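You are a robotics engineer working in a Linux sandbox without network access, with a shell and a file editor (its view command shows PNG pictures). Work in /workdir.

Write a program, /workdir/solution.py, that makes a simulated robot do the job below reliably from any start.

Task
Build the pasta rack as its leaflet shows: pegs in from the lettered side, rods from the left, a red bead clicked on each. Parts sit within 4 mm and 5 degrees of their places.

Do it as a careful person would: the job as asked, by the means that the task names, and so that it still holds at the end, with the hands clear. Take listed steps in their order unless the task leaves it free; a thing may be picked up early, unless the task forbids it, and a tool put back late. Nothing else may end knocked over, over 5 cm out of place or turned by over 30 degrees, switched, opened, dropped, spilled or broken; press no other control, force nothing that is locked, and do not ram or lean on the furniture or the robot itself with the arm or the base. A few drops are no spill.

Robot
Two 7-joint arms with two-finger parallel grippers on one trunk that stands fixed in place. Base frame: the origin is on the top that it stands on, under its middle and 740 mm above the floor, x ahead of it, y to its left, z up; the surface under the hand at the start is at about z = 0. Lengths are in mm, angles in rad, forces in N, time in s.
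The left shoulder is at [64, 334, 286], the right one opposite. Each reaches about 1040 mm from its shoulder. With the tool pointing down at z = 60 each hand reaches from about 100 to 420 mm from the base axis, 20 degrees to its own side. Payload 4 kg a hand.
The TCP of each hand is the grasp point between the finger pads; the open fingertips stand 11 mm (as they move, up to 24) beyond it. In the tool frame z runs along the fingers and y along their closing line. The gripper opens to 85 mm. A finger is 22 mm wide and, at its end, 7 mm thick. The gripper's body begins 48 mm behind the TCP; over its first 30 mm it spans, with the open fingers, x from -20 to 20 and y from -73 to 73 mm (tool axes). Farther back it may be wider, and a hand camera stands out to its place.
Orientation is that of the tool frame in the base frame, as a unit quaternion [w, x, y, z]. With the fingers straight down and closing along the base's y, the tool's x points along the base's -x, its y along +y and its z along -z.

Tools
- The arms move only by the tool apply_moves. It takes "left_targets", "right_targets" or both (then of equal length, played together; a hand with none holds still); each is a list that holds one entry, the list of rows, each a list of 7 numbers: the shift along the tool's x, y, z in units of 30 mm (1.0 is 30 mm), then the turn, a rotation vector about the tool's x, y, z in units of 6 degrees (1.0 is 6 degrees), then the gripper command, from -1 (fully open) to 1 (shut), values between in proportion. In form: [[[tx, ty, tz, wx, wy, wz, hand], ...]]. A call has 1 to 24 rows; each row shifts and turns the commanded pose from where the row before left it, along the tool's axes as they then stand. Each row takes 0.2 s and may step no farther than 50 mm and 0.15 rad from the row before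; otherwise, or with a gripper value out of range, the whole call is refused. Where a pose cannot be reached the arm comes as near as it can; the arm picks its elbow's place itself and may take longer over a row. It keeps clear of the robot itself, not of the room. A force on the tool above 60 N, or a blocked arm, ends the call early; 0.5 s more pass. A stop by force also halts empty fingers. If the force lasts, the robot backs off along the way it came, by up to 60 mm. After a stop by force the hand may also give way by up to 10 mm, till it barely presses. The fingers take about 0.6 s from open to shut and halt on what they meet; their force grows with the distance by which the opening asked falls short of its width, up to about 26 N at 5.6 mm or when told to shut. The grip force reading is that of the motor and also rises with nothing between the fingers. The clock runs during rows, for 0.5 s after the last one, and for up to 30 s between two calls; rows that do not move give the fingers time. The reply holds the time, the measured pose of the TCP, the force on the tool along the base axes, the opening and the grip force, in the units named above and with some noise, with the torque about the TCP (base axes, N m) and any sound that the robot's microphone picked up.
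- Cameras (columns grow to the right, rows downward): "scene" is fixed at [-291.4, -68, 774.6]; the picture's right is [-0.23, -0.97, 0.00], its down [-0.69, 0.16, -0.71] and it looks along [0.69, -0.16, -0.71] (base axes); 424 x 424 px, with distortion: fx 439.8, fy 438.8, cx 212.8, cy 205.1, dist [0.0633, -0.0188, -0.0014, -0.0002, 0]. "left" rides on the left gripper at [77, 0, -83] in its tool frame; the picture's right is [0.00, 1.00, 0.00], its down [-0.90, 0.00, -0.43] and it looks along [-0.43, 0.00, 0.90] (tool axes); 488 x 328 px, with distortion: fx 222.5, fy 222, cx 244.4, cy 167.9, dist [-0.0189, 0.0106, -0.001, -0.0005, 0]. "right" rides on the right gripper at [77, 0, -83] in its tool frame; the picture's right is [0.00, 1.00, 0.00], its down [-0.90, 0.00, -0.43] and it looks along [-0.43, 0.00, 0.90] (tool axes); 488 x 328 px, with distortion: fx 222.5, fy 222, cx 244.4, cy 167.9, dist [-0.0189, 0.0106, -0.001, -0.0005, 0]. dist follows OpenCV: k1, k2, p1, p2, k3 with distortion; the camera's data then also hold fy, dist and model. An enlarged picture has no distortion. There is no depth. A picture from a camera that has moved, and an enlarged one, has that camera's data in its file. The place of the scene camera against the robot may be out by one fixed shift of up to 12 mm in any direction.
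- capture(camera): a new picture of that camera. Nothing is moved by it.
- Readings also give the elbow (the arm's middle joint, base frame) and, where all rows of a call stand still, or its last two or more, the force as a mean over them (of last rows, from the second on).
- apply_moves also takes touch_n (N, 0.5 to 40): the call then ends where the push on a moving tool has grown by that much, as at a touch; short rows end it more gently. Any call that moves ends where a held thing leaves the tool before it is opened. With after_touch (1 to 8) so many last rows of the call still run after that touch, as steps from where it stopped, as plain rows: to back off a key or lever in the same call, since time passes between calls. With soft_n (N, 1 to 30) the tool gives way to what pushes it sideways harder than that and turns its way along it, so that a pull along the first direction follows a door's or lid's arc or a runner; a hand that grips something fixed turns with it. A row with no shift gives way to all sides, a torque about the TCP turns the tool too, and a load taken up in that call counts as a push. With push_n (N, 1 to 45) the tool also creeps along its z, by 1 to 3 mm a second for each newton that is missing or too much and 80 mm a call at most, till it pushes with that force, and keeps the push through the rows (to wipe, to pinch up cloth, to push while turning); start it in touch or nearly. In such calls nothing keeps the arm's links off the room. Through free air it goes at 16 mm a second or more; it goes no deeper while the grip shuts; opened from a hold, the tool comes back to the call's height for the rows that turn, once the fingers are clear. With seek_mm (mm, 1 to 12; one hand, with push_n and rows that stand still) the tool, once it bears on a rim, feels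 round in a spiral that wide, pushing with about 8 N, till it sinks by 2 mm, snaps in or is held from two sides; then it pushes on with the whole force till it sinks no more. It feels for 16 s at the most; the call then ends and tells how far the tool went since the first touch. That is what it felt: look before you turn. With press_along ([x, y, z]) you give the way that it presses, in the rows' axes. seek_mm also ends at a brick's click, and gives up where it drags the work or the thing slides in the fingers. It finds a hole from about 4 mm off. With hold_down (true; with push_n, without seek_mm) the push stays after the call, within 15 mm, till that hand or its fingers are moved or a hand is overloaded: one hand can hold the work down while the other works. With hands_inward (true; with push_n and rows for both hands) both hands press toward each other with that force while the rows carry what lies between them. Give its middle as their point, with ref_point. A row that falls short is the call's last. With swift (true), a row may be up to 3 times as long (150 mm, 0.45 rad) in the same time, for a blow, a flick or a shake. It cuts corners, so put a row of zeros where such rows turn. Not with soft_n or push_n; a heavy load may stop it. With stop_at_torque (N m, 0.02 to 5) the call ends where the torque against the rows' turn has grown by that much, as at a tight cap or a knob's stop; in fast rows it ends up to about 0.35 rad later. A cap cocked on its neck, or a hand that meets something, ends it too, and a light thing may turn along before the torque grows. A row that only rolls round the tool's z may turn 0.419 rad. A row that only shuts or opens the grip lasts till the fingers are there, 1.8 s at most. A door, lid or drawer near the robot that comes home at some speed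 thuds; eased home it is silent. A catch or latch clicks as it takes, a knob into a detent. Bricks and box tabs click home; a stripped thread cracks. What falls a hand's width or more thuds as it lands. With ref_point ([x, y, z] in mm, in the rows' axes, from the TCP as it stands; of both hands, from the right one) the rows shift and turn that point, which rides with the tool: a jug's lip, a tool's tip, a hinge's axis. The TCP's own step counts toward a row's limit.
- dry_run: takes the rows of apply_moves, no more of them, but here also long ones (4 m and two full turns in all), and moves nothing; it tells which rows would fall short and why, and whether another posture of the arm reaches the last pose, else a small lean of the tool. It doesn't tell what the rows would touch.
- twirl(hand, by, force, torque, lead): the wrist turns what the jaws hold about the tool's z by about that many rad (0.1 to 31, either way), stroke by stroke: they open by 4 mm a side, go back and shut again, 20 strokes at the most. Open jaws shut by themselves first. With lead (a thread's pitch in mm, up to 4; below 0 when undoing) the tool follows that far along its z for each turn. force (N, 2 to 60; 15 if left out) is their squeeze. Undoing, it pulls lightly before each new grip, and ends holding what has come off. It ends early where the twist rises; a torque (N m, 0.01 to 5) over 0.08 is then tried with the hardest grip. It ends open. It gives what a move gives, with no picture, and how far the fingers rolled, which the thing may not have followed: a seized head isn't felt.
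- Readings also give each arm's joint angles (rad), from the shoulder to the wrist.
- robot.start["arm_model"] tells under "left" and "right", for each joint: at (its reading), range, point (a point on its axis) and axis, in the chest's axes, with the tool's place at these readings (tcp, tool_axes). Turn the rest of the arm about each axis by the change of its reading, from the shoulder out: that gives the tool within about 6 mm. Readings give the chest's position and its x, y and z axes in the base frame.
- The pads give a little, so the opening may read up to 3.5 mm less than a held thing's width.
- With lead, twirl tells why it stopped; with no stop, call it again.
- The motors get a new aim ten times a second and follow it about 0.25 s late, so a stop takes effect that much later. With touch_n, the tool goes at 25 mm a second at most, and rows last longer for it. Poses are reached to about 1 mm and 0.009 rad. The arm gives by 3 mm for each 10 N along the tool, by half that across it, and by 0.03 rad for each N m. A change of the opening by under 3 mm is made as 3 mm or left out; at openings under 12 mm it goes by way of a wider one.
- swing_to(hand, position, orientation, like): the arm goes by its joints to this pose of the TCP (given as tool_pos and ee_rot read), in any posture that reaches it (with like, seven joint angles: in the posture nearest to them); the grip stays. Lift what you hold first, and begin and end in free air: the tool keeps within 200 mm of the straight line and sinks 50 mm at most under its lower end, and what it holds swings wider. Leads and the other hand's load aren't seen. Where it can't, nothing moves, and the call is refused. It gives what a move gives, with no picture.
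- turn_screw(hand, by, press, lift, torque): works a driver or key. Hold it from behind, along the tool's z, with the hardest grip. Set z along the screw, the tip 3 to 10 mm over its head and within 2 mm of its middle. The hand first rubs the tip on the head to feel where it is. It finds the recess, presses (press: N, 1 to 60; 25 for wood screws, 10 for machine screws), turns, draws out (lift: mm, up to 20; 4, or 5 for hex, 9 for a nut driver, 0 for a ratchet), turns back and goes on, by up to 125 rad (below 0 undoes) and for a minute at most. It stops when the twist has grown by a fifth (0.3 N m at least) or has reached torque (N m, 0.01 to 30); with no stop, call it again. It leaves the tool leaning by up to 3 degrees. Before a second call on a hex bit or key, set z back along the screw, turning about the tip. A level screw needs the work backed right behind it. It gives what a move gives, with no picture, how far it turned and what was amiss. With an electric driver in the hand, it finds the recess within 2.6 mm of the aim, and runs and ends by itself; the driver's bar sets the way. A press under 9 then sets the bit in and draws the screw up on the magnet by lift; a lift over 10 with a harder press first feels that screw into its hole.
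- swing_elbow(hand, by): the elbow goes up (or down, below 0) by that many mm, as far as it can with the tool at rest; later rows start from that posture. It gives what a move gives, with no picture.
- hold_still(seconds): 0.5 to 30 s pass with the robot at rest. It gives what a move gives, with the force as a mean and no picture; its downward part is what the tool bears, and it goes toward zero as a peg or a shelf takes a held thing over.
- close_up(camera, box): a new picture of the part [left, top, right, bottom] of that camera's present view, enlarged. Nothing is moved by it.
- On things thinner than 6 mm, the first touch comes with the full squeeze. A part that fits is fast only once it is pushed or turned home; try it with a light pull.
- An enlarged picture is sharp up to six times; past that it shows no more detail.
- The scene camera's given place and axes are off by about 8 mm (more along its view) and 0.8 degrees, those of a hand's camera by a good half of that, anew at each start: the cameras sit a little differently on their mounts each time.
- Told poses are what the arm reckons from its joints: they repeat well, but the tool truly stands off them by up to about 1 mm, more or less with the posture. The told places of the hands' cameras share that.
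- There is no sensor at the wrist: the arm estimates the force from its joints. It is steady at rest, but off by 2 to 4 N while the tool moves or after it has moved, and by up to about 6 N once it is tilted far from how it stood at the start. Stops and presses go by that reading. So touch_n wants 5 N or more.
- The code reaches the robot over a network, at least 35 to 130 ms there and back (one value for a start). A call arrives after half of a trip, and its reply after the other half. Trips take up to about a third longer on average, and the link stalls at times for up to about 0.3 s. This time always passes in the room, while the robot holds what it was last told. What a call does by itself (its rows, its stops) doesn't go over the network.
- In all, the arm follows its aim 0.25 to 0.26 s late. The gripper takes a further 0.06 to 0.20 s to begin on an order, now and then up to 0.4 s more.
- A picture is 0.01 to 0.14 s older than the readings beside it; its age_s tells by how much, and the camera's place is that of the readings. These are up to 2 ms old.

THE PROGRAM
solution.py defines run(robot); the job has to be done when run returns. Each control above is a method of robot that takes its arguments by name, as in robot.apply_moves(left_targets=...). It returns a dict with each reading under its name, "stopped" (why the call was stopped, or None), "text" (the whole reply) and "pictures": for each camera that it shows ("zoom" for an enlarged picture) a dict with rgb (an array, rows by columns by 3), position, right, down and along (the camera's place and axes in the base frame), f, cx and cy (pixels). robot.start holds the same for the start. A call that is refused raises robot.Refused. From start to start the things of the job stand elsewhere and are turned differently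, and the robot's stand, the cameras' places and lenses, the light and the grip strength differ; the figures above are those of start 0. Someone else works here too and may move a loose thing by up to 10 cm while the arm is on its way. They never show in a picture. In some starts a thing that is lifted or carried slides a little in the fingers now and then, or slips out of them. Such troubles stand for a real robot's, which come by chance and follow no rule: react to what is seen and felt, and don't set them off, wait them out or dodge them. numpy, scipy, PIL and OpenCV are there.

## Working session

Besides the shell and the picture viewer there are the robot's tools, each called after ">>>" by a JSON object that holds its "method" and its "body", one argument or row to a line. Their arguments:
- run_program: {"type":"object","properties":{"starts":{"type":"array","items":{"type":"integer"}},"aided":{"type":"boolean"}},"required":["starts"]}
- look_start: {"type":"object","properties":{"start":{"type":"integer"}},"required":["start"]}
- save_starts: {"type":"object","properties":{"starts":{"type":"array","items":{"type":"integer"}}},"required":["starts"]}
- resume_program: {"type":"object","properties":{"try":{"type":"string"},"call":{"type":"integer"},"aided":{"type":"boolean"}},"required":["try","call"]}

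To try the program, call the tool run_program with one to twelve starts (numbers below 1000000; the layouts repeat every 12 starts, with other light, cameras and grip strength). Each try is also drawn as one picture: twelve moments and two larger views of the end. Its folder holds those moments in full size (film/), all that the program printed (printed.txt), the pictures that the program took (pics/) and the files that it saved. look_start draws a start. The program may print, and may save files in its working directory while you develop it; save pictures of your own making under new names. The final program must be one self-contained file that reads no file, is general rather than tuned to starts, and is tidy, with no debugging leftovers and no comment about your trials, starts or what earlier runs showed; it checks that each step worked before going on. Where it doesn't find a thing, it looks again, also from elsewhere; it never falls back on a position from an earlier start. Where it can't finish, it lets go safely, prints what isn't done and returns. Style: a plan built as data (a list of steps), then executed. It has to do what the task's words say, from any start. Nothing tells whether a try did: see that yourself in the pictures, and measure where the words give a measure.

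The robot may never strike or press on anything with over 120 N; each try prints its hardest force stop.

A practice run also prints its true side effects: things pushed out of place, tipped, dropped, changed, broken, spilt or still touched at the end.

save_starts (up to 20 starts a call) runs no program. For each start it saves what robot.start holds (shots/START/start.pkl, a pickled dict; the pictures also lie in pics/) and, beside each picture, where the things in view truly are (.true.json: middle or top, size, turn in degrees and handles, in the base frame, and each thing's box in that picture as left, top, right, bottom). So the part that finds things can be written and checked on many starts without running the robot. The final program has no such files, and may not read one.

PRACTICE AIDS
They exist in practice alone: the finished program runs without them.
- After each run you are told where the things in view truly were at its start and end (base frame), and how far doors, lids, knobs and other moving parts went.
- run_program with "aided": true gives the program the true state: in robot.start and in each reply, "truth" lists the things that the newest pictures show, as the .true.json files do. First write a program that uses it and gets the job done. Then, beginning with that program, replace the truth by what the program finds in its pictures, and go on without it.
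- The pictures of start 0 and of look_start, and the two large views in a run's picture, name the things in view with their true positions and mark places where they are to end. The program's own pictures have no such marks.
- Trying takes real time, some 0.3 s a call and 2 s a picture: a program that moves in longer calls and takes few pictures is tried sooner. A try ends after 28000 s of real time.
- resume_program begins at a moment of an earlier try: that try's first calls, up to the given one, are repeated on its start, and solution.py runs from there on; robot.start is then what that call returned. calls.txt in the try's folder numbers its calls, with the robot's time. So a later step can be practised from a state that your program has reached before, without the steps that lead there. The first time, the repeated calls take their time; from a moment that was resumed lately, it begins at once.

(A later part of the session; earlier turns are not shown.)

```bash
cd /workdir; cat src/e_rig.py; cat src/g_chart.py
```

```text
# ------------------------------------------------------------------ driving the robot

OPEN, LONGEST_HOP = 85.0, 0.9
Way = namedtuple("Way", "hand poses trail cost")


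class Rig:
    """The robot's arms and cameras, and what is known of the things round them."""

    def __init__(self, robot):
        self.robot, self.reading, self.heard = robot, robot.start, ""
        chest = pose(robot.start["chest position"], Rotation.from_matrix(np.array(robot.start["chest axes"]).T).as_matrix())
        self.arms = {hand: Arm(robot.start["arm_model"][hand], chest) for hand in HANDS}
        self.mounts = {hand: Loose(np.eye(4), (5, 5, 12, 0.6, 0.6, 0.6)) for hand in HANDS}
        self.lens = {hand: inv(self.tool(hand)) @ View(robot.start["pictures"][hand], None).told for hand in HANDS}
        for lens in self.lens.values():
            lens[1, 3] = 0.0
        self.aim = {hand: self.tool(hand) for hand in HANDS}
        self.bias = {hand: np.eye(4) for hand in HANDS}
        self.asked = {hand: OPEN for hand in HANDS}
        self.load = {hand: None for hand in HANDS}
        self.things, self.walls, self.edges, self.busy = [], [], [], set()
        self.random = np.random.default_rng(0)

    # readings

    def tool(self, hand):
        w, x, y, z = self.reading[hand + "_ee_rot"]
        return pose(self.reading[hand + "_tool_pos"], Rotation.from_quat([x, y, z, w]).as_matrix())

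    def sighted(self, hand):
        """The tool's pose as its camera reckons it."""
        return self.tool(hand) @ self.bias[hand]

    def joints(self, hand):
        return np.array(self.reading[hand + "_joint angles"])

    def opening(self, hand):
        return self.reading[hand + "_grip_width"]

    def force(self, hand):
        return np.array(self.reading[hand + "_wrist_force"])

    def call(self, name, **arguments):
        self.reading = getattr(self.robot, name)(**arguments)
        self.heard += "".join(line for line in self.reading["text"].splitlines() if line.startswith("heard"))
        return self.reading["stopped"]

    # room

    def body(self, hand, q=None):
        """The balls that fill an arm with its load, as it stands or in the given postures."""
        q = self.joints(hand)[None] if q is None else q
        borne = np.vstack([hand_balls(self.opening(hand)), filling_balls(self.load[hand])])
        centres, radii = self.arms[hand].balls(q, borne)
        return np.column_stack([centres.reshape(-1, 3), np.tile(radii, len(q))])

    def fixed(self, hand):
        """The other arm's balls, if it is busy and can't make room."""
        return self.body(other(hand)) if other(hand) in self.busy else NO_BALLS

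    def space(self, hand, opening=None, load=None, things=None, mates=(), partner=NO_BALLS):
        """The room for one arm among things; partner holds the other arm's balls, if it is to count."""
        held = [entry[0] for entry in (load, *self.load.values()) if entry]
        things = [thing for thing in (self.things if things is None else things) if thing not in held]
        boxes, touched = (boxes_of(thing for thing in things if (thing in mates) == wanted) for wanted in (False, True))
        column = self.arms[other(hand)].column
        others = [TRUNK, BEHIND_TRUNK, column, column[-1] + (0, 0, 45, -5), partner]
        opening = self.opening(hand) if opening is None else opening
        return Space(self.arms[hand], hand_balls(opening), filling_balls(load), boxes, touched, self.walls, np.vstack(others))

    def way(self, hand, poses, space, starts=None):
        """The best posture for straight moves through the poses, or None."""
        trail, cost = space.follow(poses, starts)
        if not len(trail):
            return None
        arm = self.arms[hand]
        elbow = arm.balls(trail[:, 0], np.zeros((0, 4)))[0][:, 6]
        cost = cost + (arm.shoulder[2] + arm.upper - elbow[:, 2]) / 300
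        cost = cost + 0.3 * np.abs(trail[:, 0] - self.joints(hand)).max(1) + 0.1 * np.abs(trail[:, 0, [0, 2, 4]]).sum(1)
        return Way(hand, poses, trail[cost.argmin()], cost.min())

    # moves

    def rows(self, hand, poses, step, count=None):
        rows, now = [], self.aim[hand]
        for target in poses:
            far, angle = apart(now, target)
            steps, start = count or int(max(far / step, angle / min(6, step / 4))) + 1, now
            for k in range(steps):
                new = glide(start, target, (k + 1) / steps)
                d = untwist(inv(now) @ new)
                rows.append(([float(v) for v in np.r_[d[:3] / 30, d[3:] / 6, 1 - 2 * self.asked[hand] / OPEN]], new))
                now = new
        return rows

    def play(self, rows, **options):
        """Plays each hand's rows together, and tells why they were stopped, if they were."""
        for k in range(0, len(next(iter(rows.values()))), 24):
            targets = {hand + "_targets": [[row for row, _ in part[k:k + 24]]] for hand, part in rows.items()}
            stopped = self.call("apply_moves", **targets, **options)
            for hand, part in rows.items():
                aim = part[k:k + 24][-1][1]
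                astray = stopped or "push_n" in options or apart(aim, self.tool(hand))[0] > 15
                self.aim[hand] = self.tool(hand) if astray else aim
            if stopped and "left the tool" in stopped:
                raise Trouble("a part slipped out of the fingers")
            if stopped:
                return stopped
        return None

    def slide(self, hand, *poses, step=30, **options):
        """Moves the tool straight through the poses."""
        return self.play({hand: self.rows(hand, poses, step)}, **options)

    def trimmed(self, hand, T):
        """The aim that brings the tool, as its camera reckons it, to T."""
        return T @ inv(self.bias[hand])

    def settle(self, hand, T, point):
        """Moves the tool to T, and shifts it till a point that rides on it is where T puts it."""
        aim = self.trimmed(hand, T)
        for _ in range(4):
            self.slide(hand, aim, step=6)
            error = carry(T, point) - carry(self.sighted(hand), point)
            if np.linalg.norm(error) < 0.55:
                break
            aim = moved(aim, np.clip(error, -3, 3) * 0.8)
        return self.aim[hand]

    def grip(self, hand, opening):
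        self.asked[hand] = opening
        self.play({hand: self.rows(hand, [self.aim[hand]], 30)})
        return self.opening(hand)

    def swing(self, hand, T, q):
        x, y, z, w = Rotation.from_matrix(T[:3, :3]).as_quat()
        stopped = self.call("swing_to", hand=hand, position=[float(v) for v in T[:3, 3]],
                            orientation=[float(v) for v in (w, x, y, z)], like=[float(v) for v in q])
        self.aim[hand] = self.tool(hand) if stopped else T
        return stopped

    def crowding(self, hand, q, balls):
        """How much an arm, in a posture, is in the way of the balls."""
        body = self.body(hand, q[None])
        gaps = ball_gaps(body[:, :3], body[:, 3], balls)
        return np.maximum(BERTH + 15 - gaps[2:], 0).max() + 10 * np.maximum(15 - gaps, 0).max()

    def travel(self, way, clear=NO_BALLS):
        """Takes an arm through free air to a way's first pose; the other arm makes room for it and for the balls given."""
        hand, partner, route = way.hand, other(way.hand), None
        if partner not in self.busy:
            route = self.space(hand, load=self.load[hand]).route(self.joints(hand), way.trail[0], self.random)
            swept = [np.linspace(a, b, int(np.abs(b - a).max() / 0.12) + 2) for a, b in zip(route or [], (route or [])[1:])]
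            needed = np.vstack([self.body(hand, way.trail[::2]), clear])
            self.park(partner, needed, self.body(hand, np.vstack(swept)) if swept else NO_BALLS)
        if not self.reach(hand, way.trail[0], way.poses[0], route):
            raise Trouble("no clear route for the %s arm" % hand)

    def park(self, hand, needed=None, wanted=NO_BALLS):
        """Puts an arm up, out of the way of the needed balls and, if it can be, of the wanted ones; unless it is so already."""
        arm, now = self.arms[hand], self.joints(hand)
        choices = np.array([(a, b * sign, 0 if sign > 0 else np.sign(now[2]) * 2.8, c, now[4] / 2, d, now[6])
                            for a in np.linspace(-2.8, 2.8, 15) for b in (-0.6, -0.3, 0.15, 0.5) for sign in (1, -1)
                            for c in (0.9, 1.5) for d in (1.2, -1.2)])
        space = self.space(hand, load=self.load[hand], partner=self.body(other(hand)))

        def cost(q):
            crowding = 0 if needed is None else self.crowding(hand, q, needed) + min(self.crowding(hand, q, wanted), 60)
            return crowding / 6 + np.abs(q - now).max() + 0.3 * np.abs(q - now).sum()

        if needed is None or cost(now) > 1:
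            choices = choices[(space.clearance(choices) > 29) & (arm.tool(choices)[:, 2, 3] > 400)]
            for q in sorted([*choices] + [now] * (needed is not None), key=cost)[:6]:
                if q is now or self.reach(hand, q, arm.tool(q[None])[0]):
                    return
            raise Trouble("no place to rest the %s arm" % hand)

    def reach(self, hand, q, end, route=None):
        """Brings an arm to a posture, by the given route if that is clear; tells whether it got there."""
        for margins in ((22, BERTH), (22, 20), (12, 8)):
            space = self.space(hand, load=self.load[hand], partner=self.body(other(hand)))
            route = space.route(self.joints(hand), q, self.random, margins, route)
            if route and self.follow(hand, route, end, space):
                return True
            route = None
        return False

    def follow(self, hand, route, end, space):
        """Swings along a route in hops, shorter ones where they are refused; tells whether the arm kept to it."""
        arm, now, longest = self.arms[hand], route[0], LONGEST_HOP
        for corner in route[1:]:
            while now is not corner:
                q = space.hop(now, corner, longest)
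                try:
                    stopped = self.swing(hand, end if q is route[-1] else arm.tool(q[None])[0], q)
                except self.robot.Refused:
                    note("refused", self, hand, q)
                    longest = min(np.abs(q - now).max() / 1.9, 0.25)
                    if longest < 0.03:
                        return False
                    continue
                if stopped:
                    raise Trouble("the %s arm was stopped on its way: %s" % (hand, stopped))
                if np.abs(self.joints(hand) - q).max() > 0.25: note("astray", self, hand, q)
                if np.abs(self.joints(hand) - q).max() > 0.5:
                    return False
                now, longest = q, min(1.3 * longest, LONGEST_HOP)
        return True

    # pictures

    def view(self, picture, hand):
        """The view for a picture just taken, by a hand's camera or else by the fixed one."""
        balls = [self.body(h)[:LIMB_BALLS if h == hand else None] for h in HANDS] + [TRUNK] + [arm.column for arm in self.arms.values()]
        if hand not in HANDS:
            return View(picture, Loose(pose(), np.zeros(6)), balls=np.vstack(balls))
        view = View(picture, self.mounts[hand], hand, self.lens[hand], self.opening(hand), np.vstack(balls))
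        self.bias[hand] = shift(*(inv(self.tool(hand)) @ view.tool)[:3, 3])
        return view

    def would_see(self, hand, points, opening, load=None):
        """Which points, given in the tool's frame, the hand's camera sees past its fingers and its load."""
        lens, whole = self.lens[hand] @ self.mounts[hand].T, View(self.robot.start["pictures"][hand], None)
        shows = whole.inside(whole.pixels(carry(inv(lens), points)), 15)
        boxes = finger_boxes(opening) + (placed_boxes(load[0].shape, load[1]) if load else [])
        return shows & ~behind_boxes(lens[:3, 3], points, boxes, 1.5)

    def look(self, hand, points=None, border=15):
        """A picture from a hand's camera, enlarged to the given points with a border in mm."""
        if points is not None:
            whole = View(self.robot.start["pictures"][hand], None)
            seen = carry(inv(self.tool(hand) @ self.lens[hand] @ self.mounts[hand].T), points)
            uv = whole.pixels(seen)
            uv, pad = uv[uv[:, 0] > -1e3], border * whole.f[0] / max(np.median(seen[:, 2]), 50)
            if len(uv):
                size = np.array([whole.width, whole.height])
                low, high = np.clip(uv.min(0) - pad, 0, size), np.clip(uv.max(0) + pad, 0, size)
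                span = size * np.clip(((high - low) / size).max(), 0.2, 1)
                low = np.clip((low + high - span) / 2, 0, size - span)
                if span[0] < 0.9 * size[0]:
                    box = [int(v) for v in np.r_[low, low + span]]
                    return self.view(self.robot.close_up(camera=hand, box=box)["pictures"]["zoom"], hand)
        return self.view(self.robot.capture(camera=hand)["pictures"][hand], hand)

    def eye(self, hand):
        return carry(self.tool(hand), self.lens[hand][:3, 3])

    def in_view(self, hand, T, q, points, balls):
        """Whether the hand's camera would see all the points from the tool pose T, past the robot and the leaflet."""
        eye = carry(T, self.lens[hand][:3, 3])
        balls = [balls, TRUNK] + [arm.column for arm in self.arms.values()] + ([] if q is None else [self.body(hand, q[None])[:LIMB_BALLS]])
        hidden = behind_balls(eye, points, np.vstack(balls)) | behind_boxes(eye, points, boxes_of(t for t in self.things if t.kind == "leaflet"))
        return not hidden.any() and self.would_see(hand, carry(inv(T), points), self.opening(hand), self.load[hand]).all()

    def vantage(self, hand, points, distances, slopes=(45, 60, 75, 89), avoid=NO_BALLS, dislike=lambda axes, along: 0):
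        """The way to a pose from which the hand's camera sees the points, or None.

        dislike rates the camera's axes and its lines of sight, many at once; the arm keeps clear of the balls to avoid.
        """
        fixed, now, middle = self.fixed(hand), self.tool(hand), (points.min(0) + points.max(0)) / 2
        space = self.space(hand, load=self.load[hand], partner=np.vstack([fixed, avoid + (0, 0, 0, 10)]))
        eyes = [(turn(Z, bearing) @ turn(Y, 90 + slope), distance) for slope in slopes for distance in distances
                for bearing in range(0, 360, 30 if slope < 80 else 360)]
        aims = [(turn(Z, roll) @ turn(X, -14) @ turn(Y, aside) @ inv(self.lens[hand] @ self.mounts[hand].T), abs(aside) / 100)
                for roll in range(0, 360, 45) for aside in (0, -24, 24)]
        poses = np.array([pose(middle) @ T @ shift(z=-distance) for T, distance in eyes])[:, None] @ np.array([T for T, _ in aims])
        costs = np.add.outer([distance / min(distances) for _, distance in eyes], [cost for _, cost in aims])
        poses, stretch, ways = poses.reshape(-1, 4, 4), self.arms[hand].stretch(poses).ravel(), []
        costs = costs.ravel() + stretch + np.linalg.norm(poses[:, :3, 3] - now[:3, 3], axis=1) / 600
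        costs += (3 - (poses[:, :3, :3] * now[:3, :3]).sum((1, 2))) / 5 + dislike((poses @ self.lens[hand])[:, :3, :3], unit(
            middle - (poses @ self.lens[hand])[:, :3, 3]))
        usable = np.nonzero((stretch < 1) & (costs < 50))[0]
        usable = usable[space.tool_clearance(poses[usable]) > 20] if len(usable) else usable
        for k in usable[np.argsort(costs[usable])]:
            way = self.in_view(hand, poses[k], None, points, fixed) and self.way(hand, [poses[k]], space)
            if way and self.in_view(hand, poses[k], way.trail[0], points, fixed):
                ways.append(way._replace(cost=way.cost + 2 * costs[k]))
            if len(ways) == 6:
                break
        return min(ways, key=lambda way: way.cost, default=None)

    def watch(self, hand, points, distances, **options):
        """Brings the hand's camera to where it sees the points, and tells whether there is such a place."""
        way = self.vantage(hand, points, distances, **options)
        if not way:
            return False
        lines = np.linspace(points, carry(way.poses[0], self.lens[hand][:3, 3]), 8).reshape(-1, 3)
        self.travel(way, np.column_stack([lines, np.full(len(lines), 10)]))
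        self.call("hold_still", seconds=0.5)
        return True


# ------------------------------------------------------------------ charting the table

CELL, CORNER, CHART = 3.0, np.array([-420.0, -1080.0]), (528, 720)
PLOTS = CORNER + CELL * (4 * np.stack(np.indices(np.array(CHART) // 4), -1) + 1.5)


def off_colour(rgb):
    """For each pixel, how surely it shows wood or red, and how surely anything but the blue table."""
    rgb = cv2.GaussianBlur(rgb.astype(np.float32), (0, 0), 0.7)
    red, green, blue = np.log(rgb + 8).transpose(2, 0, 1)
    table = blue - red > min(0.1, np.percentile(blue - red, 90))
    nearby = [cv2.blur(part * table, (61, 61)) for part in (blue - red, np.float32(1))]
    tint = (nearby[0] + 0.02 * np.median((blue - red)[table])) / (nearby[1] + 0.02)
    glare = np.clip((rgb[..., 0] - 235) / 12, 0, 1) * np.clip((red - blue) / 0.05 + 0.5, 0, 1)
    warm = np.maximum(np.clip((tint - 0.2 - (blue - red)) / 0.4, 0, 1), glare)
    pale = np.clip((np.median((green - red)[table]) - 0.08 - (green - red)) / 0.15, 0, 1)
    return np.dstack([warm, np.maximum(warm, pale)]).astype(np.float32)


def screening(things):
    """Those of the things that are tall enough to hide parts of the table."""
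    return [thing for thing in things if thing.middle[2] > 60]


def regard(view, z, screens):
    """Where each plot, at height z, lies in a view, and how well it shows there past the robot and the screens."""
    points = np.dstack([PLOTS, np.full(PLOTS.shape[:2], z)])
    seen, eye = carry(inv(view.camera), points), view.camera[:3, 3]
    uv = view.pixels(seen)
    shows = view.inside(uv)
    shows[shows] = ~view.hides(seen[shows], 3) & ~behind_boxes(eye, points[shows], boxes_of(screens), 3)
    distance = np.linalg.norm(seen, axis=-1)
    return uv, cv2.erode(shows.astype(np.uint8), np.ones((3, 3))) * ((eye[2] - z) / distance) ** 2 * (500 / distance) ** 2


def layer(views, z, screens=()):
    """Maps of the plane at height z: the two shares of off colour, and how well each cell was seen."""
    total, weight = np.zeros((*CHART, 2), np.float32), np.zeros(CHART, np.float32)
    for view in views:
        uv, worth = (cv2.resize(a.astype(np.float32), CHART[::-1], interpolation=how)
                     for a, how in zip(regard(view, z, screens), (cv2.INTER_LINEAR, cv2.INTER_NEAREST)))
        total += cv2.remap(off_colour(view.rgb), uv, None, cv2.INTER_LINEAR) * worth[..., None]
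        weight += worth
    return total / (weight[..., None] + 1e-6), weight


def table_sides(views):
    """The four sides of as much of the table as was seen, as (outward normal, offset); the robot's side comes first."""
    shares, weight = layer(views, 0)
    table = cv2.morphologyEx(((shares[..., 1] < 0.4) & (weight > 0)).astype(np.uint8), cv2.MORPH_OPEN, np.ones((9, 9)))
    _, labels, stats, _ = cv2.connectedComponentsWithStats(table)
    table = (table > 0) & (stats[:, cv2.CC_STAT_AREA] > 2000)[labels]
    beyond = cv2.dilate(((shares[..., 1] > 0.6) & (weight > 0)).astype(np.uint8), np.ones((7, 7))) > 0
    cells, rim = (CORNER + CELL * np.argwhere(mask) for mask in (table, table & beyond))

    def sides(angle):
        normals = turn(Z, angle)[:2, :2].T
        normals = np.vstack([normals, -normals])
        return normals, np.percentile(cells[::17] @ normals.T, 99.8, axis=0)

    def agreement(angle):
        normals, offsets = sides(angle)
        return np.exp(-((rim @ normals.T - offsets) / 15) ** 2).sum()

    normals, offsets = sides(max(np.arange(0, 90, 0.5), key=agreement))
    across = np.argmin(offsets[:2] + offsets[2:])
    near = across if normals[across, 0] < 0 else across + 2
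    return [(np.r_[normals[k % 4], 0], offsets[k % 4] + 3) for k in range(near, near + 4)]


# ------------------------------------------------------------------ finding things in the charts

Lie = namedtuple("Lie", "T z period handicap")
LYING = facing((0, 0, 0), X, Z)
LIES = {"leaflet": [Lie(pose(), 10, 360, -0.4)], "foot": [Lie(pose(), 16, 180, 0)], "rest": [Lie(pose(), 7, 180, -0.1)],
        "rod": [Lie(shift(z=18.5) @ LYING, 18.5, 360, 0), Lie(shift(z=10) @ turn(Y, 1.06) @ LYING, 8, 360, 0.04)],
        "bar": [Lie(pose(), 40, 180, 0), Lie(shift(z=BAR_SIDE) @ LYING, 26, 180, 0.1)],
        "post": [Lie(shift(z=9) @ LYING, 16, 180, 0), Lie(shift(z=15) @ turn(X, 90) @ LYING, 28, 180, 0.1)],
        "bead": [Lie(pose(), 16, 1, 0), Lie(shift(z=11) @ LYING, 11, 360, 0.08)],
        "peg": [Lie(shift(z=8) @ LYING, 8, 360, -0.1)]}


def section(thing, z, points):
    """Which of the points on the table lie under the thing's section at height z."""
    points = carry(inv(thing.T), np.concatenate([points, np.full((*points.shape[:-1], 1), z)], -1))
    if thing.shape.rounds:
        return np.any([(np.linalg.norm(points[..., :2], axis=-1) < radius) & (points[..., 2] > low) & (points[..., 2] < high)
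                       for radius, low, high in thing.shape.rounds], 0)
    return np.any([(np.abs(points - centre) < half).all(-1) for centre, half in thing.shape.boxes], 0)


def blot(chart, thing, margin, value):
    """Fills a chart's cells that lie under a thing's lower parts."""
    signs = np.array(list(itertools.product((-1, 1), repeat=3)))
    for centre, half in thing.shape.boxes:
        points = carry(thing.T, centre + (half + margin) * signs)
        if points[:, 2].min() < 60:
            cv2.fillConvexPoly(chart, cv2.convexHull(np.round((points[:, :2] - CORNER) / CELL).astype(np.int32)[:, ::-1].copy()), value)


def hints(kind, lie, shares, count):
    """The likeliest poses of a thing that lies like that: its section is filled, and some views show bare table round it."""
    rest = moved(lie.T, -Thing(kind, lie.T).middle * (1, 1, 0))
    radius = np.linalg.norm(carry(rest, corners(SHAPES[kind]))[:, :2], axis=1).max()
    reach = int(radius / CELL) + 6
    inside = section(Thing(kind, rest), lie.z, CELL / 3 * (np.stack(np.indices((6 * reach + 3,) * 2), -1) - 3 * reach - 1))
    away = cv2.distanceTransform((~inside).astype(np.uint8), cv2.DIST_L2, 3) * CELL / 3
    ring = (away > 3) & (away < 12)
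    patterns = [cv2.blur((mask / mask.sum()).astype(np.float32), (3, 3)) * 9 for mask in (inside, ring)]
    charts = 2 * shares, -np.clip(1.6 * shares - 0.6, 0, 1)
    best, yaws = np.full(CHART, -9, np.float32), np.zeros(CHART)
    for yaw in np.arange(0, lie.period, min(300 / radius, 15)):
        warp = cv2.getRotationMatrix2D((3 * reach + 1,) * 2, yaw, 1)
        score = sum(cv2.filter2D(chart, -1, cv2.warpAffine(pattern, warp, pattern.shape)[1::3, 1::3].copy())
                    for chart, pattern in zip(charts, patterns)) - 1
        yaws[score > best], best = yaw, np.maximum(score, best)
    found = []
    while len(found) < count and best.max() > 0.2 + lie.handicap:
        cell = np.unravel_index(best.argmax(), CHART)
        found.append((best[cell], on_table(*(CORNER + CELL * np.array(cell)), yaws[cell]) @ rest))
        best[cell] = -9
        blot(best, Thing(kind, found[-1][1]), 10, -9)
    return found


def best_views(views, thing, count):
    """The views that show most of a thing's outline, and show it largest."""
    def worth(view):
        seen = carry(view.of(thing.T), thing.shape.outline(inv(view.of(thing.T))[:3, 3])[0][::4])
        shows = view.inside(view.pixels(seen), 4) & ~view.hides(seen)
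        return (shows.sum() / max(len(shows), 1)) ** 2 * view.f[0] / np.linalg.norm(view.camera[:3, 3] - thing.middle)
    return sorted(views, key=worth)[::-1][:count]


def sights_of(thing, loose, views, things):
    """The sights of a thing at a loose pose, with the other things in the way."""
    return [Sight(view, thing.shape, lambda view=view: view.of(loose.T),
                  [(t.shape, lambda T=view.of(t.T): T, -0.3) for t in things if t is not thing]) for view in views]


def overlap(a, b):
    """How deep two things reach into each other."""
    balls = filling_balls((a, a.T))
    return -min(box_gaps(box, balls[:, :3], balls[:, 3]).min() for box in placed_boxes(b.shape, b.T))


def candidates(kind, count, views, known, sides):
    """Things of a kind that the views may show beside the known ones, each with a mark for how well it fits them."""
    found, cells = [], CORNER + CELL * np.stack(np.indices(CHART), -1)
    table = np.all([cells @ normal[:2] < offset - 12 for normal, offset in sides], 0)
    for lie in LIES[kind]:
        shares, weight = layer(views, lie.z, screening(known))
        shares = np.where((weight > 0) & table, shares[..., int(kind == "leaflet")], 0.35).astype(np.float32)
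        for thing in known:
            if {kind, thing.kind} != {"rod", "rest"}:
                blot(shares, thing, 3, 0.1)
            if thing.kind == "leaflet":
                blot(shares, Thing("leaflet", thing.T @ shift(y=100)), 3, 0.1)
        for score, T in hints(kind, lie, shares, count + 3):
            thing = Thing(kind, T)
            chosen, pivot = best_views(views, thing, 4), pose(thing.middle)
            for yaw in (0, 180)[:1 + (lie.period == 360)]:
                loose = Loose(pivot @ turn(Z, yaw) @ inv(pivot) @ T, (8, 8, 0, 0, 0, 20 if kind == "bead" else 4), pivot)
                result = fit(sights_of(thing, loose, chosen, known), [loose], (9, 6, 4, 2.5, 1.5))
                if result.count >= 20:
                    found.append((score + (result.support + result.weakest) / 2 - lie.handicap, Thing(kind, loose.T), score, result))
    return found


Tell = namedtuple("Tell", "flip grain level patches")
TELLS = {"foot": Tell(turn(Z, 180), 4, 0.22, [((0, -40, PLATE), 55 * X, 16 * Y)]),
         "post": Tell(shift(z=POST_LENGTH) @ turn(X, 180), 7, 0.36, [((0, side * 15, POST_HOLE), side * 9 * Z, 6.5 * X) for side in (-1, 1)]),
         "bar": Tell(shift(z=BAR_HEIGHT) @ turn(X, 180), 11, 0.42, [((side * BAR_SIDE, 0, BAR_HOLE_Z), side * 98 * Y, 5 * Z) for side in (-1, 1)]),
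         "bead": Tell(shift(z=BEAD_LENGTH) @ turn(X, 180), 9, 0.38, [((0, 0, 0), 6 * Y, 6 * X)])}


def darkness(view, thing, T, things):
    """How dark a thing's holes or letters are in a view, for each patch that would show them if it lay at T."""
    found, tell = [], TELLS[thing.kind]
    for centre, a, b in tell.patches:
        shares = np.stack(np.meshgrid(*(np.linspace(-1, 1, 2 * int(np.linalg.norm(v)) + 1) for v in (a, b))), -1).reshape(-1, 2)
        points, eye = carry(T, centre + shares @ (a, b)), view.camera[:3, 3]
        seen, slant = carry(inv(view.camera), points), unit(eye - points.mean(0)) @ T[:3, :3] @ unit(np.cross(a, b))
        if slant > 0.35 and slant * tell.grain * view.f[0] > 3 * abs(seen[:, 2].mean()):
            shows = view.inside(view.pixels(seen)) & ~view.hides(seen)
            shows &= ~behind_boxes(eye, points, boxes_of(t for t in things if t is not thing), 1)
            if shows.mean() > 0.85:
                low, high = np.percentile(sample(view.rgb, view.pixels(seen[shows]))[:, 0], (5, 75))
                found.append(1 - low / (high + 1))
    return found
```

```bash
cd /workdir; cat src/a_geometry.py; cat src/b_shapes2.py; cat dev/notes.py dev/y2.py dev/lib.py dev/proto.py dev/lg.sh
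```

```text
"""Builds the pasta rack: posts, pegs, cross bars, rods and beads, in the leaflet's order.

Lengths are in mm and poses are 4 x 4 matrices. In the foot's frame x runs from left to right
as seen from the lettered side, y away from that side and z up.
"""
import functools
import itertools
from collections import Counter, namedtuple

import cv2
import numpy as np
from scipy.spatial.transform import Rotation

HANDS = ("left", "right")
X, Y, Z = np.eye(3)
NO_BALLS = np.zeros((0, 4))


class Trouble(Exception):
    """A step went wrong in a way that another attempt may mend."""


# ------------------------------------------------------------------ geometry

def unit(v):
    v = np.asarray(v, float)
    return v / np.linalg.norm(v, axis=-1, keepdims=True)


def pose(position=(0, 0, 0), axes=None):
    T = np.eye(4)
    T[:3, 3] = position
    if axes is not None:
        T[:3, :3] = axes
    return T


def shift(x=0.0, y=0.0, z=0.0):
    return pose((x, y, z))


def turn(axis, degrees):
    return pose(axes=cv2.Rodrigues(np.asarray(axis, float) * np.radians(degrees))[0])


def twist(d):
    """The pose for three shifts and a rotation vector in degrees."""
    return pose(d[:3], cv2.Rodrigues(np.radians(d[3:]))[0])


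def untwist(T):
    return np.r_[T[:3, 3], np.degrees(Rotation.from_matrix(T[:3, :3]).as_rotvec())]


def inv(T):
    return pose(-T[:3, :3].T @ T[:3, 3], T[:3, :3].T)


def carry(T, points):
    return np.asarray(points, float) @ T[:3, :3].T + T[:3, 3]


def moved(T, by):
    """T shifted along the base's axes."""
    return pose(by) @ T


def facing(position, z, x):
    """A pose with its z along z and its x as near to x as can be."""
    z = unit(z)
    x = unit(x - z * np.dot(x, z))
    return pose(position, np.column_stack([x, np.cross(z, x), z]))


def between(A, B, share):
    d = untwist(inv(A) @ B)
    return A @ twist(d * share)


def apart(A, B):
    """Distance in mm and angle in degrees from one pose to another."""
    d = untwist(inv(A) @ B)
    return np.linalg.norm(d[:3]), np.linalg.norm(d[3:])


def heading(v):
    return np.degrees(np.arctan2(v[1], v[0]))


def on_table(x, y, yaw, z=0.0):
    return shift(x, y, z) @ turn(Z, yaw)


def other(hand):
    return HANDS[1 - HANDS.index(hand)]


PLATE, SOCKET_X, SOCKET_FLOOR, SOCKET_TOP, SOCKET_SIDE, PEG_Z = 18.0, 115.0, 20.0, 54.0, 27.0, 39.0
POST_LENGTH, POST_HOLE = 230.0, 20.0
BAR_HEIGHT, BAR_SIDE, BAR_HOLE_Z, BAR_SINK = 43.0, 14.0, 31.0, 18.0
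BAR_HOLES = (-88.0, -44.0, 0.0, 44.0, 88.0)
PEG_HEAD, PEG_SHANK, ROD_HEAD, ROD_SHAFT, BEAD_LENGTH, BEAD_SINK = 24.0, 54.0, 18.0, 271.0, 21.0, 12.0


def foot_shape(rounding=1.5, socket_rounding=0.5):
    shape = Shape().block((0, 0, PLATE / 2), (300, 130, PLATE), rounding)
    for x in (-SOCKET_X, SOCKET_X):
        shape.block((x, 0, (PLATE + SOCKET_TOP) / 2), (42, 2 * SOCKET_SIDE, SOCKET_TOP - PLATE), socket_rounding,
                    skip=lambda middle: middle[2] < PLATE + 2)
        shape.window(np.array([x, 0, SOCKET_TOP - 0.2]), 9.35 * X, 15.3 * Y, Z)
        for side in (-1, 1):
            shape.hole(np.array([x, side * SOCKET_SIDE, PEG_Z]), side * Y, 3.6)
    return shape


def post_shape(rounding=1.0):
    shape = Shape().block((0, 0, POST_LENGTH / 2), (18, 30, POST_LENGTH), rounding)
    for side in (-1, 1):
        shape.hole(np.array([0, side * 15, POST_HOLE]), side * Y, 4.2)
    return shape


def bar_shape():
    shape = Shape().block((0, 0, BAR_HEIGHT / 2), (2 * BAR_SIDE, 210, BAR_HEIGHT))
    for y, side in itertools.product(BAR_HOLES, (-1, 1)):
        shape.hole(np.array([side * BAR_SIDE, y, BAR_HOLE_Z]), side * X, 5.45)
    return shape


def pin_shape(head_radius, head, dome, radius, length, tip_radius, chamfer, spacing):
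    """A peg or rod along z, with its origin where the head meets the shaft."""
    profile = [(head_radius - dome, -head, 0), (head_radius - 0.3 * dome, 0.3 * dome - head, 0), (head_radius, dome - head, 0),
               (head_radius, 0, 1), (radius, 0, 0), (radius, length - chamfer, 0), (tip_radius, length, 0)]
    return Shape(spacing).turned(profile).round_bulk(head_radius, -head, 0).round_bulk(radius, 0, length)


def bead_shape():
    """A bead along z, with its origin in the mouth of its hole."""
    profile = [(11, 0, 1), (11, BEAD_LENGTH - 3, 0), (10.1, BEAD_LENGTH - 0.9, 0), (8, BEAD_LENGTH, 0)]
    return Shape(1.5).turned(profile).round_bulk(11, 0, BEAD_LENGTH)


def rest_shape():
    """The stand on which the rods come, two rails and a spine; the rods lie along x."""
    shape = Shape(6).block((-80, 0, 7), (14, 220, 14)).block((80, 0, 7), (14, 220, 14))
    return shape.bulk((0, 0, 4), (160, 20, 8))


def leaflet_shape(width=420, depth=193, height=265, lean=150):
    """A folded card whose printed face looks toward -y and leans back."""
    shape, end = Shape(12), width / 2 * X
    hems, ridge = np.outer((-depth / 2, depth / 2), Y), np.array([0, lean - depth / 2, height])
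    for low in np.arange(8) / 8:
        front, back = (hems + low * (ridge - hems))[:, 1]
        shape.bulk((0, (front + back) / 2, (low + 1 / 16) * height), (width, back - front, height / 8))
    for hem, side in zip(hems, (1, -1)):
        normal = side * unit(np.cross(X, ridge - hem))
        for a, b in ((hem - end, hem + end), (hem - end, ridge - end), (hem + end, ridge + end), (ridge - end, ridge + end)):
            shape.edge(a, b, normal, normal)
    return shape


SHAPES = {"foot": foot_shape(), "post": post_shape(), "bar": bar_shape(), "bead": bead_shape(),
          "rest": rest_shape(), "leaflet": leaflet_shape(),
          "peg": pin_shape(8, PEG_HEAD, 2, 3, PEG_SHANK, 1.9, 3, 1.5),
          "rod": pin_shape(10, ROD_HEAD, 4, 5, ROD_SHAFT, 3, 2.5, 4)}


class Thing:
    """Something on the table: its kind, its shape and where it was last seen."""

    def __init__(self, kind, T, shape=None):
        self.kind, self.T, self.shape = kind, T, shape or SHAPES[kind]

    @property
    def middle(self):
        points = corners(self.shape)
        return carry(self.T, (points.min(0) + points.max(0)) / 2)

    @property
    def bottom(self):
        """The height of its lowest point."""
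        rims = [radius * circle(10) + z * Z for radius, *ends in self.shape.rounds for z in ends]
        return carry(self.T, np.vstack(rims) if rims else corners(self.shape))[:, 2].min()


RIG=[None]; LOG=[None]
def log(*a):
    if LOG[0]: print(*a,file=LOG[0],flush=True)
    else: print(*a)
def say(rig,tag,hand):
    r=rig.reading
    txt=[l for l in r['text'].splitlines() if not l.startswith(('left_','right_','chest','clock','stopped')) and 'joints allow' not in l]
    log('#%d %s t=%.1f pos'%(rig.robot.n,tag,r['clock']),rig.tool(hand)[:3,3],'F',rig.force(hand),'open',rig.opening(hand),r[hand+'_grasp_force'],'|',r['stopped'],'|',txt)
def note(tag,a,b=None,c=None,r=None):
    rig=RIG[0]
    if b is None: log('#%d'%(rig.robot.n if rig else 0),tag,a)
    elif tag=='cand': log('  %s %s mid'%('+' if r[1] else '-',a.kind),a.middle.round(1),'yaw %.1f mark %.2f score %.2f sup %.2f %.2f'%(heading(a.T[:3,0] if a.T[2,2]>.9 else a.T[:3,2]),b,c,*r[0][:2]))
    elif tag=='calibrated':
        log('calibrated',untwist(a.T),'sup %.2f %.2f'%r[:2],' '.join('%s%d'%(s.view.hand[0],100*np.mean((np.abs(s.errors())<1.2)*(s.trust>.3))) for s in b))
        for h,m in c.items(): log('   ',h,m.d,m.doubt)
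    elif isinstance(b,(Sight,list)):
        if rig: overlay(rig,b if isinstance(b,list) else [b],tag+'_'+a)
        log('#%d %s %s sup %.2f %.2f n %d'%(rig.robot.n if rig else 0,tag,a,*r),c.d,'WIDE'*int(c.leeway.max()>9))
    elif c is not None: log('#%d'%a.robot.n,tag,b,a.joints(b),'->',c,a.tool(b)[:3,3],a.arms[b].tool(c[None])[0,:3,3])
    else: say(a,tag,b)


RESUME=None
def checkpoint(b):
    rig=b.rig; th=rig.things
    st=dict(things=[(t.kind,t.T) for t in th],rack={n:th.index(t) for n,t in b.rack.items() if t in th},done=[[i for i,s in enumerate(PLAN) if s is p][0] for p in b.done],
        place=b.place,walls=rig.walls,edges=rig.edges,mounts={h:(m.d,m.doubt) for h,m in rig.mounts.items()},aim=rig.aim,bias=rig.bias,asked=rig.asked,
        reading={k:v for k,v in rig.reading.items() if k!='pictures'},n=rig.robot.n,random=rig.random)
    if not os.path.exists('ck'): os.mkdir('ck')
    pickle.dump(st,open('ck/%04d.pkl'%rig.robot.n,'wb'))
def restore(robot,d,n):
    st=pickle.load(open('%s/ck/%04d.pkl'%(d,n),'rb')); robot.start=pickle.load(open(d+'/start.pkl','rb')); robot.n=st['n']
    b=Builder(robot); rig=b.rig
    rig.things=[Thing(k,T) for k,T in st['things']]; b.rack.update({n:rig.things[i] for n,i in st['rack'].items()}); b.done=[PLAN[i] for i in st['done']]
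    b.place=st['place']
    for k in 'walls edges aim bias asked reading random'.split(): setattr(rig,k,st[k])
    for h,(m,doubt) in st['mounts'].items(): rig.mounts[h].d[:]=m; rig.mounts[h].doubt[:]=doubt
    return b
import os,traceback
_note=note
def note(tag,*a):
    if tag.startswith('STEP') and BUILDER[0]:
        checkpoint(BUILDER[0]); log('======== cpu %.0f'%time.process_time())
    _note(tag,*a)
BUILDER=[None]
def run(robot):
    robot=Counted(robot); LOG[0]=open('log.txt','w')
    b=restore(robot,*RESUME) if RESUME else Builder(robot)
    pickle.dump(robot.start,open('start.pkl','wb'))
    RIG[0]=b.rig; BUILDER[0]=b
    try:
        b.build(); b.finish()
    except Exception:
        log(traceback.format_exc()); print(traceback.format_exc()[-900:])
    print('t=%.0f calls %d cpu %.0f'%(b.rig.reading['clock'],robot.n,time.process_time()))
import glob,pickle,sys,time,json
for _f in sorted(glob.glob('/workdir/src/*.py')): exec(compile(open(_f).read(),_f,'exec'))
np.set_printoptions(precision=2, suppress=True, linewidth=170)
def draw(sights,sc=2,gamma=1):
    v=sights[0].view
    im=cv2.resize((255*(v.rgb/255.)**gamma).astype(np.uint8),None,fx=sc,fy=sc,interpolation=cv2.INTER_CUBIC)
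    for s in sights:
        p,_,_=s.outline()
        for u in v.pixels(carry(s.place(),p)): cv2.circle(im,tuple(int(a) for a in ((u+.5)*sc-.5)*16),16,(0,255,0),-1,cv2.LINE_AA,4)
        if hasattr(s,'target'):
            for u,e in zip(s.target,s.errors()):
                if abs(e)>1: cv2.circle(im,tuple(int(a) for a in ((u+.5)*sc-.5)*16),16,(255,0,255),-1,cv2.LINE_AA,4)
    return im
def mont(ims,cols,out='/tmp/m.png'):
    h=max(i.shape[0] for i in ims);w=max(i.shape[1] for i in ims)
    m=np.zeros((h*(-(-len(ims)//cols)),w*cols,3),np.uint8)
    for k,i in enumerate(ims): m[k//cols*h:k//cols*h+i.shape[0],k%cols*w:k%cols*w+i.shape[1]]=i if i.ndim==3 else i[...,None]
    cv2.imwrite(out,m[...,::-1])
def dimfit(sights,looses,make,dims,names,reaches=(2,1,1,.7,.7),sig=3):
    """joint fit of poses and dimensions (dev only)"""
    dims=np.array(dims,float)
    for reach in reaches:
        for s in sights: s.shape=make(dims)[s.key]
        fit(sights,looses,(reach,))
        for s in sights: s.match(reach)
        free=[(l,k) for l in looses for k in range(6) if l.leeway[k]>0]
        err=lambda: np.concatenate([s.errors() for s in sights]); e=err(); J=[]
        for l,k in free:
            l.d[k]+=.01;J.append((err()-e)/.01);l.d[k]-=.01
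        for k in range(len(dims)):
            d=dims.copy();d[k]+=.002;new=make(d);col=[]
            for s in sights:
                eye=inv(s.place())[:3,3]
                P=np.vstack([new[s.key].marks[:,:3],new[s.key].outline(eye)[0]])
                if not len(s.points): continue
                from scipy.spatial import cKDTree
                idx=cKDTree(P).query(s.points)[1]; old=s.points; e0=s.errors(); ok=np.linalg.norm(P[idx]-old,axis=1)<.01
                s.points=P[idx]; col.append((s.errors()-e0)/.002*ok); s.points=old
            J.append(np.concatenate(col))
        J=np.array(J).T; lee=np.r_[[l.leeway[k] for l,k in free],[sig]*len(dims)]; now=np.r_[[l.d[k] for l,k in free],np.zeros(len(dims))]
        sc=np.concatenate([np.full(len(s.points),s.scale) for s in sights]);tr=np.concatenate([s.trust for s in sights]); st=np.zeros(len(lee))
        for sh in (1,.6,.4,.3,.25):
            w=tr/(1.5+.6*sc)**2/(1+((e+J@st)/np.maximum(sh*reach*sc,.6))**2)**2
            H=J.T@(J*w[:,None])+np.diag(lee**-2); st=-np.linalg.solve(H,J.T@(w*e)+now/lee**2)
        for (l,k),c in zip(free,st): l.d[k]+=c
        dims+=st[len(free):]
    for s in sights: s.shape=make(dims)[s.key]
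    print('support',fit(sights,looses,(.7,)))
    for n,d,s in zip(names,dims,np.sqrt(np.diag(np.linalg.inv(H)))[len(free):]): print('  %s %.2f +- %.2f'%(n,d,s))
    return dims
def vload(d):
    v=View.__new__(View); v.__dict__.update(d); v.mount=Loose(d['mount'],[0]*6); v.slack=Loose(np.eye(4),(0.3,0.3,0.3,.06,.06,.06)); return v
def picload(path):
    p=json.load(open(path+'.json')); p['rgb']=cv2.imread(path+'.png')[...,::-1].copy(); return p
class Shot:
    Refused=Exception
    def __init__(s,n): s.start=pickle.load(open('/workdir/shots/%d/start.pkl'%n,'rb'))
exec(open('/workdir/dev/notes.py').read())
class Stub:
    Refused=Exception; n=0
    def __init__(s,start): s.start=start
def load_views(path):
    start,dumps,reading=pickle.load(open(path,'rb')); rig=Rig(Stub(start)); rig.reading=reading; views=[]
    for d in dumps:
        v=vload(d); v.mount=rig.mounts[v.hand]; views.append(v)
    return rig,views
def chartpic(views,things,z=16):
    sh,w=layer(views,z); im=np.dstack([sh[...,1]*255,sh[...,0]*255,(w>0)*120]).astype(np.uint8); im=cv2.resize(im,None,fx=2,fy=2)
    for t in things:
        for c,h in t.shape.boxes:
            p=carry(t.T,c+h*np.array(list(itertools.product((-1,1),repeat=3))))[:,:2]
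            cv2.polylines(im,[cv2.convexHull((((p-CORNER)/CELL+.5)*2)[:,::-1].astype(np.int32))],True,(0,200,0),1)
    return im[::-1,::-1]
def load_world(d,views=True):
    w=pickle.load(open(d+'/world.pkl','rb')); rig,vs=load_views(d+'/views.pkl')
    for h,m in w['mounts'].items(): rig.mounts[h].d[:]=m
    rig.things=[Thing(k,T) for k,T in w['things']]; rig.walls,rig.edges=w['walls'],w['edges']
    return rig,vs
def load_ck(run,n):
    d='/workdir/runs/'+run
    st=pickle.load(open('%s/ck/%04d.pkl'%(d,n),'rb')); b=Builder(Stub(pickle.load(open(d+'/start.pkl','rb')))); rig=b.rig
    rig.things=[Thing(k,T) for k,T in st['things']]; b.rack.update({n:rig.things[i] for n,i in st['rack'].items()}); b.done=[PLAN[i] for i in st['done']]
    b.place=st['place']
    for k in 'walls edges aim bias asked reading random'.split(): setattr(rig,k,st[k])
    for h,(m,doubt) in st['mounts'].items(): rig.mounts[h].d[:]=m; rig.mounts[h].doubt[:]=doubt
    return b
class Fake:
    """kinematic stand-in for swings"""
    class Refused(Exception): pass
    def __init__(s,rig): s.rig=rig; s.start=rig.robot.start; s.n=0; s.travel=0; rig.robot=s; RIG[0]=None
    def set(s,hand,q):
        r=dict(s.rig.reading,stopped=None,text=''); T=s.rig.arms[hand].tool(np.array(q)[None])[0]; x,y,z,w=Rotation.from_matrix(T[:3,:3]).as_quat()
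        s.travel+=np.abs(np.array(q)-s.rig.joints(hand)).max(); r[hand+'_joint angles']=list(q); r[hand+'_tool_pos']=T[:3,3]; r[hand+'_ee_rot']=[w,x,y,z]; s.n+=1; return r
    def swing_to(s,hand,position,orientation,like): return s.set(hand,like)
    def hold_still(s,seconds): return dict(s.rig.reading,stopped=None,text='')

import pickle,time
np.set_printoptions(precision=2, suppress=True, linewidth=170)
def lying(kind,x,y,yaw):
    # truth convention: z axis of the part lies along (sin yaw, -cos yaw)
    d=np.array([np.sin(np.radians(yaw)),-np.cos(np.radians(yaw)),0])
    mid,z={'post':(115,9),'peg':((PEG_SHANK-PEG_HEAD)/2,8),'rod':((ROD_SHAFT-ROD_HEAD)/2,18.5)}[kind]
    return Thing(kind,facing(np.array([x,y,z])-d*mid,d,Z))
def start10(rig):
    t=[Thing('foot',on_table(283.5,57.5,-93.8)),lying('post',521,-237,92+90*0),lying('post',460,-289,92),Thing('bar',on_table(393,-183,2)),Thing('bar',on_table(334,-255,-6)),
       lying('peg',249,-380,85),lying('peg',324,-465,108)]+[lying('rod',x,392.4,0) for x in (257,303,349,395,441)]+[Thing('bead',on_table(x,y,0)) for x,y in [(257,-128),(88,-181),(146,-208),(142,-350),(133,-302)]]
    for p in t[1:3]:
        m=p.middle; p.T=moved(turn(Z,-90)@moved(p.T,-m),m)
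    t.append(Thing('leaflet',on_table(615,80,0),Shape().bulk((0,0,133),(200,470,266))))
    t.append(Thing('rest',on_table(349,401,0),Shape().bulk((0,80,7),(220,14,14)).bulk((0,-80,7),(220,14,14)).bulk((0,0,4),(20,160,8))))
    rig.things=t; rig.walls=[(X,740),(-Y,720)]; rig.edges=[(-X,55),(Y,750)]
    rig.mounts['left'].pivot=twist(np.array([1.64,0.88,15.63,0.17,-0.35,-0.16]))
    rig.mounts['right'].pivot=twist(np.array([3.98,-0.74,-2.97,-0.36,0.15,-0.23]))
    return t
def watch(rig,hand,target,along,dist,downs=None):
    ways=[]
    sp=rig.space(hand,load=rig.load[hand],partner=rig.body(other(hand)))
    for d in downs or [X,-X,Y,-Y]:
        if np.linalg.norm(np.cross(unit(d),unit(along)))<.3: continue
        w=rig.way(hand,[rig.viewpoint(hand,np.array(target,float),along,dist,np.array(d,float))],sp)
        if w: ways.append(w)
    if not ways: print('no view',target,along); return False
    rig.travel(min(ways,key=lambda w:w.cost)); rig.call('hold_still',seconds=.5); return True
def vdump(v):
    d=dict(v.__dict__); d['mount']=v.mount.T; d.pop('slack'); d['blurred']={}; return d

def packed(r):
    r=dict(r)
    if r.get('pictures'): r['pictures']={k:dict(p,rgb=cv2.imencode('.png',np.asarray(p['rgb']),[cv2.IMWRITE_PNG_COMPRESSION,1])[1].tobytes()) for k,p in r['pictures'].items()}
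    return r
def unpacked(r):
    if isinstance(r,dict) and r.get('pictures'): r['pictures']={k:dict(p,rgb=cv2.imdecode(np.frombuffer(p['rgb'],np.uint8),1)) for k,p in r['pictures'].items()}
    return r
class Counted:
    def __init__(s,robot,n=0):
        s.r=robot; s.n=n; s.start=robot.start; s.Refused=robot.Refused; s.f=None
        if False: s.f=open('tape.pkl','wb'); pickle.dump(packed(robot.start),s.f)
    def __getattr__(s,name):
        f=getattr(s.r,name)
        def g(**k):
            try: r=f(**k); s.n+=1
            except s.Refused as e:
                if s.f: pickle.dump((name,k,str(e)),s.f); s.f.flush()
                raise
            if s.f: pickle.dump((name,k,packed(r)),s.f); s.f.flush()
            return r
        return g
class Tape:
    offline=True
    class Refused(Exception): pass
    def __init__(s,run):
        import glob
        s.f=open(glob.glob('/workdir/runs/%s*/tape.pkl'%run)[0],'rb'); s.start=unpacked(pickle.load(s.f))
    def __getattr__(s,name):
        def g(**k):
            n,kk,r=pickle.load(s.f); assert n==name,(n,name)
            if isinstance(r,str): raise s.Refused(r)
            return unpacked(r)
        return g
def say(rig,tag,hand):
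    r=rig.reading
    txt=[l for l in r['text'].splitlines() if not l.startswith(('left_','right_','chest','clock','stopped')) and 'joints allow' not in l]
    print('#%d %s t=%.1f pos'%(rig.robot.n,tag,r['clock']),rig.tool(hand)[:3,3],'F',rig.force(hand),'M',r[hand+'_moment'],'open',rig.opening(hand),r[hand+'_grasp_force'],'|',r['stopped'],'|',txt)
def save(rig,tag,**more):
    st=dict(start=rig.robot.start,things=[(t.kind,t.T) for t in rig.things],aim=rig.aim,asked=rig.asked,
            load={h:l and (rig.things.index(l[0]),l[1]) for h,l in rig.load.items()},n=rig.robot.n,more=more,reading={k:v for k,v in rig.reading.items() if k!='pictures'})
    pickle.dump(st,open('ck_%s.pkl'%tag,'wb')); print('CHECKPOINT',tag,rig.robot.n)
def begin(robot,ck=None):
    robot=Counted(robot)
    if ck:
        st=pickle.load(open(ck,'rb')); robot.start=st['start']; robot.n=st['n']
    rig=Rig(robot); t=start10(rig)
    if ck:
        for a,(k,T) in zip(t,st['things']): a.T=T
        rig.aim,rig.asked,rig.reading=st['aim'],st['asked'],st['reading']
        rig.load={h:l and (t[l[0]],l[1]) for h,l in st['load'].items()}
    return rig,t
def draw(sights,sc=2,gamma=1):
    v=sights[0].view
    im=cv2.resize((255*(v.rgb/255.)**gamma).astype(np.uint8),None,fx=sc,fy=sc,interpolation=cv2.INTER_CUBIC)
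    for s in sights:
        p,_,_=s.outline()
        for u in v.pixels(carry(s.place(),p)): cv2.circle(im,tuple(int(a) for a in ((u+.5)*sc-.5)*16),16,(0,255,0),-1,cv2.LINE_AA,4)
    return im

def overlay(rig,sights,tag): cv2.imwrite('ov_%03d_%s.png'%(rig.robot.n,tag),draw(sights)[...,::-1])

#!/bin/bash
# lg.sh run [from-call] [to-call]
awk -v a=${2:-0} -v b=${3:-99999} '{ if (match($0,/^#[0-9]+/)) n=substr($0,2,RLENGTH-1)+0; if (n>=a && n<=b) print }' /workdir/runs/$1/log.txt | grep -v " site \|^  [+-]\|^    \|calibrated\|orient\|=====" | sed 's/array//g; s/np.float64//g; s/stopped in row \([0-9]*\) ([a-z ]*): the force on the tool changed by as much as was asked[^|]*/TOUCH\1 /; s/  */ /g; s/| None | \[\]//' | cut -c1-${W:-170}
```

```bash
cd /workdir; grep -h "measure .*WIDE" runs/03[5-7]*/log.txt | awk '{k=$3; n=$8; s=$5; w=$6; if (s>0.55 && w>0.17 && n>=20) a[k]=a[k]" "n} END{for(k in a) print k, a[k]}'; echo; grep -h "#.* measure " runs/037*/log.txt | grep -v WIDE | awk '{k=$3; n=$8; c[k]++; if(n<50) l[k]++; if(n<20) m[k]++} END{for(k in c) print k, c[k], "n<50:",l[k], "n<20:",m[k]}'; grep -h "#.* held " runs/037*/log.txt | awk '{k=$3; n=$8; c[k]++; if(n<50) l[k]++; if(n<20) m[k]++; if ($0~/WIDE/) w[k]++} END{for(k in c) print "held",k, c[k], "n<50:",l[k], "n<20:",m[k], "wide", w[k]}'; grep -h "held bar" runs/037*/log.txt | sed 's/  */ /g' | awk '{print}' | grep WIDE | head -20; ls runs/037_start22 | grep -v "^ov_" ; sed -n 1,80p src/d_arms.py | head -5
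```

```text
rod  147 154 156 147 147 150 151 151 154 142 77 78 79 103 146 154 141 135 112 74 161 60 145 143 165 61 137 157 147 117 149 61 160 162 163 117 46 46 108 147 199 54 185 158 167 162 119 63 178 185 59 171 169 159 182 147 158 154 129 130 148 170 166 153 126 115 161 162 162 128 112 117 157 93 135 150 152 110 158 135 149 129 147 169 167 154 128 149 147 157 148 154 126 98 75 52 148 141 140 141 138 126 109 136 136 132 135
foot  347 155 207 130 133 34 58 359 400 396 436 460 435 357 365 369 398 386 402 405 405 77 100 551 163 127 331 89 124 131 372 42 96 118 118 115 323 387
bead  44 26 76 77 53 36 77 77 78 39 46 51 78 80 72 75 80 81 81 78 80 80 55 77 76 79 79 80 75
peg  151 69 54 76 72 56 63 59 55 69 69 20 49 69 71 28 69 68 46 41 46 56 46 54 54 56 69 84 75 54 71 69 52 69 37 56 34 70 55 54 59 76 75 71 54 43 69 68 53 28 68 56 67
post  175 175 127 98 102 65 155 121 65 38 54 162 141 130 90 138
bar  319 317 318 315 234 308 228 302 209 339 325 270 325 332 339 369 102 110 107 115 106 117 107 179 104 181 238 292 57 121 288 327 220 70 302 295 182 250 266 279

rod 80 n<50: 1 n<20: 
foot 261 n<50: 14 n<20: 1
bead 74 n<50:  n<20: 
peg 121 n<50: 38 n<20: 6
post 216 n<50: 25 n<20: 19
bar 462 n<50: 1 n<20: 
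held rod 89 n<50: 44 n<20:  wide 12
held the 3 n<50:  n<20:  wide 
held foot 11 n<50:  n<20:  wide 
held bead 57 n<50: 56 n<20: 7 wide 2
held peg 48 n<50: 1 n<20:  wide 5
held post 52 n<50: 20 n<20:  wide 4
held bar 104 n<50:  n<20:  wide 5
#294 held bar sup 0.99 0.95 n 105 [-0.64 0.07 -1.48 0.02 -1.39 -0.12] WIDE
#301 held bar sup 0.99 0.98 n 105 [ 0.01 -0.04 0.26 -0.01 0.26 0. ] WIDE
#336 held bar sup 0.96 0.83 n 103 [-0.37 -0.2 -0.98 -0.05 -1.79 -0.18] WIDE
#342 held bar sup 0.98 0.93 n 106 [ 0.04 -0.21 0.83 -0.05 0.96 0.14] WIDE
#452 held bar sup 0.99 0.96 n 106 [-0.82 -0.37 -0.69 -0.09 -2.04 0.03] WIDE
calls.txt
ck
film
film.png
log.txt
pics
printed.txt
solution.py
start.pkl


# ------------------------------------------------------------------ the arms' kinematics and bulk

WRIST = 309.5
```

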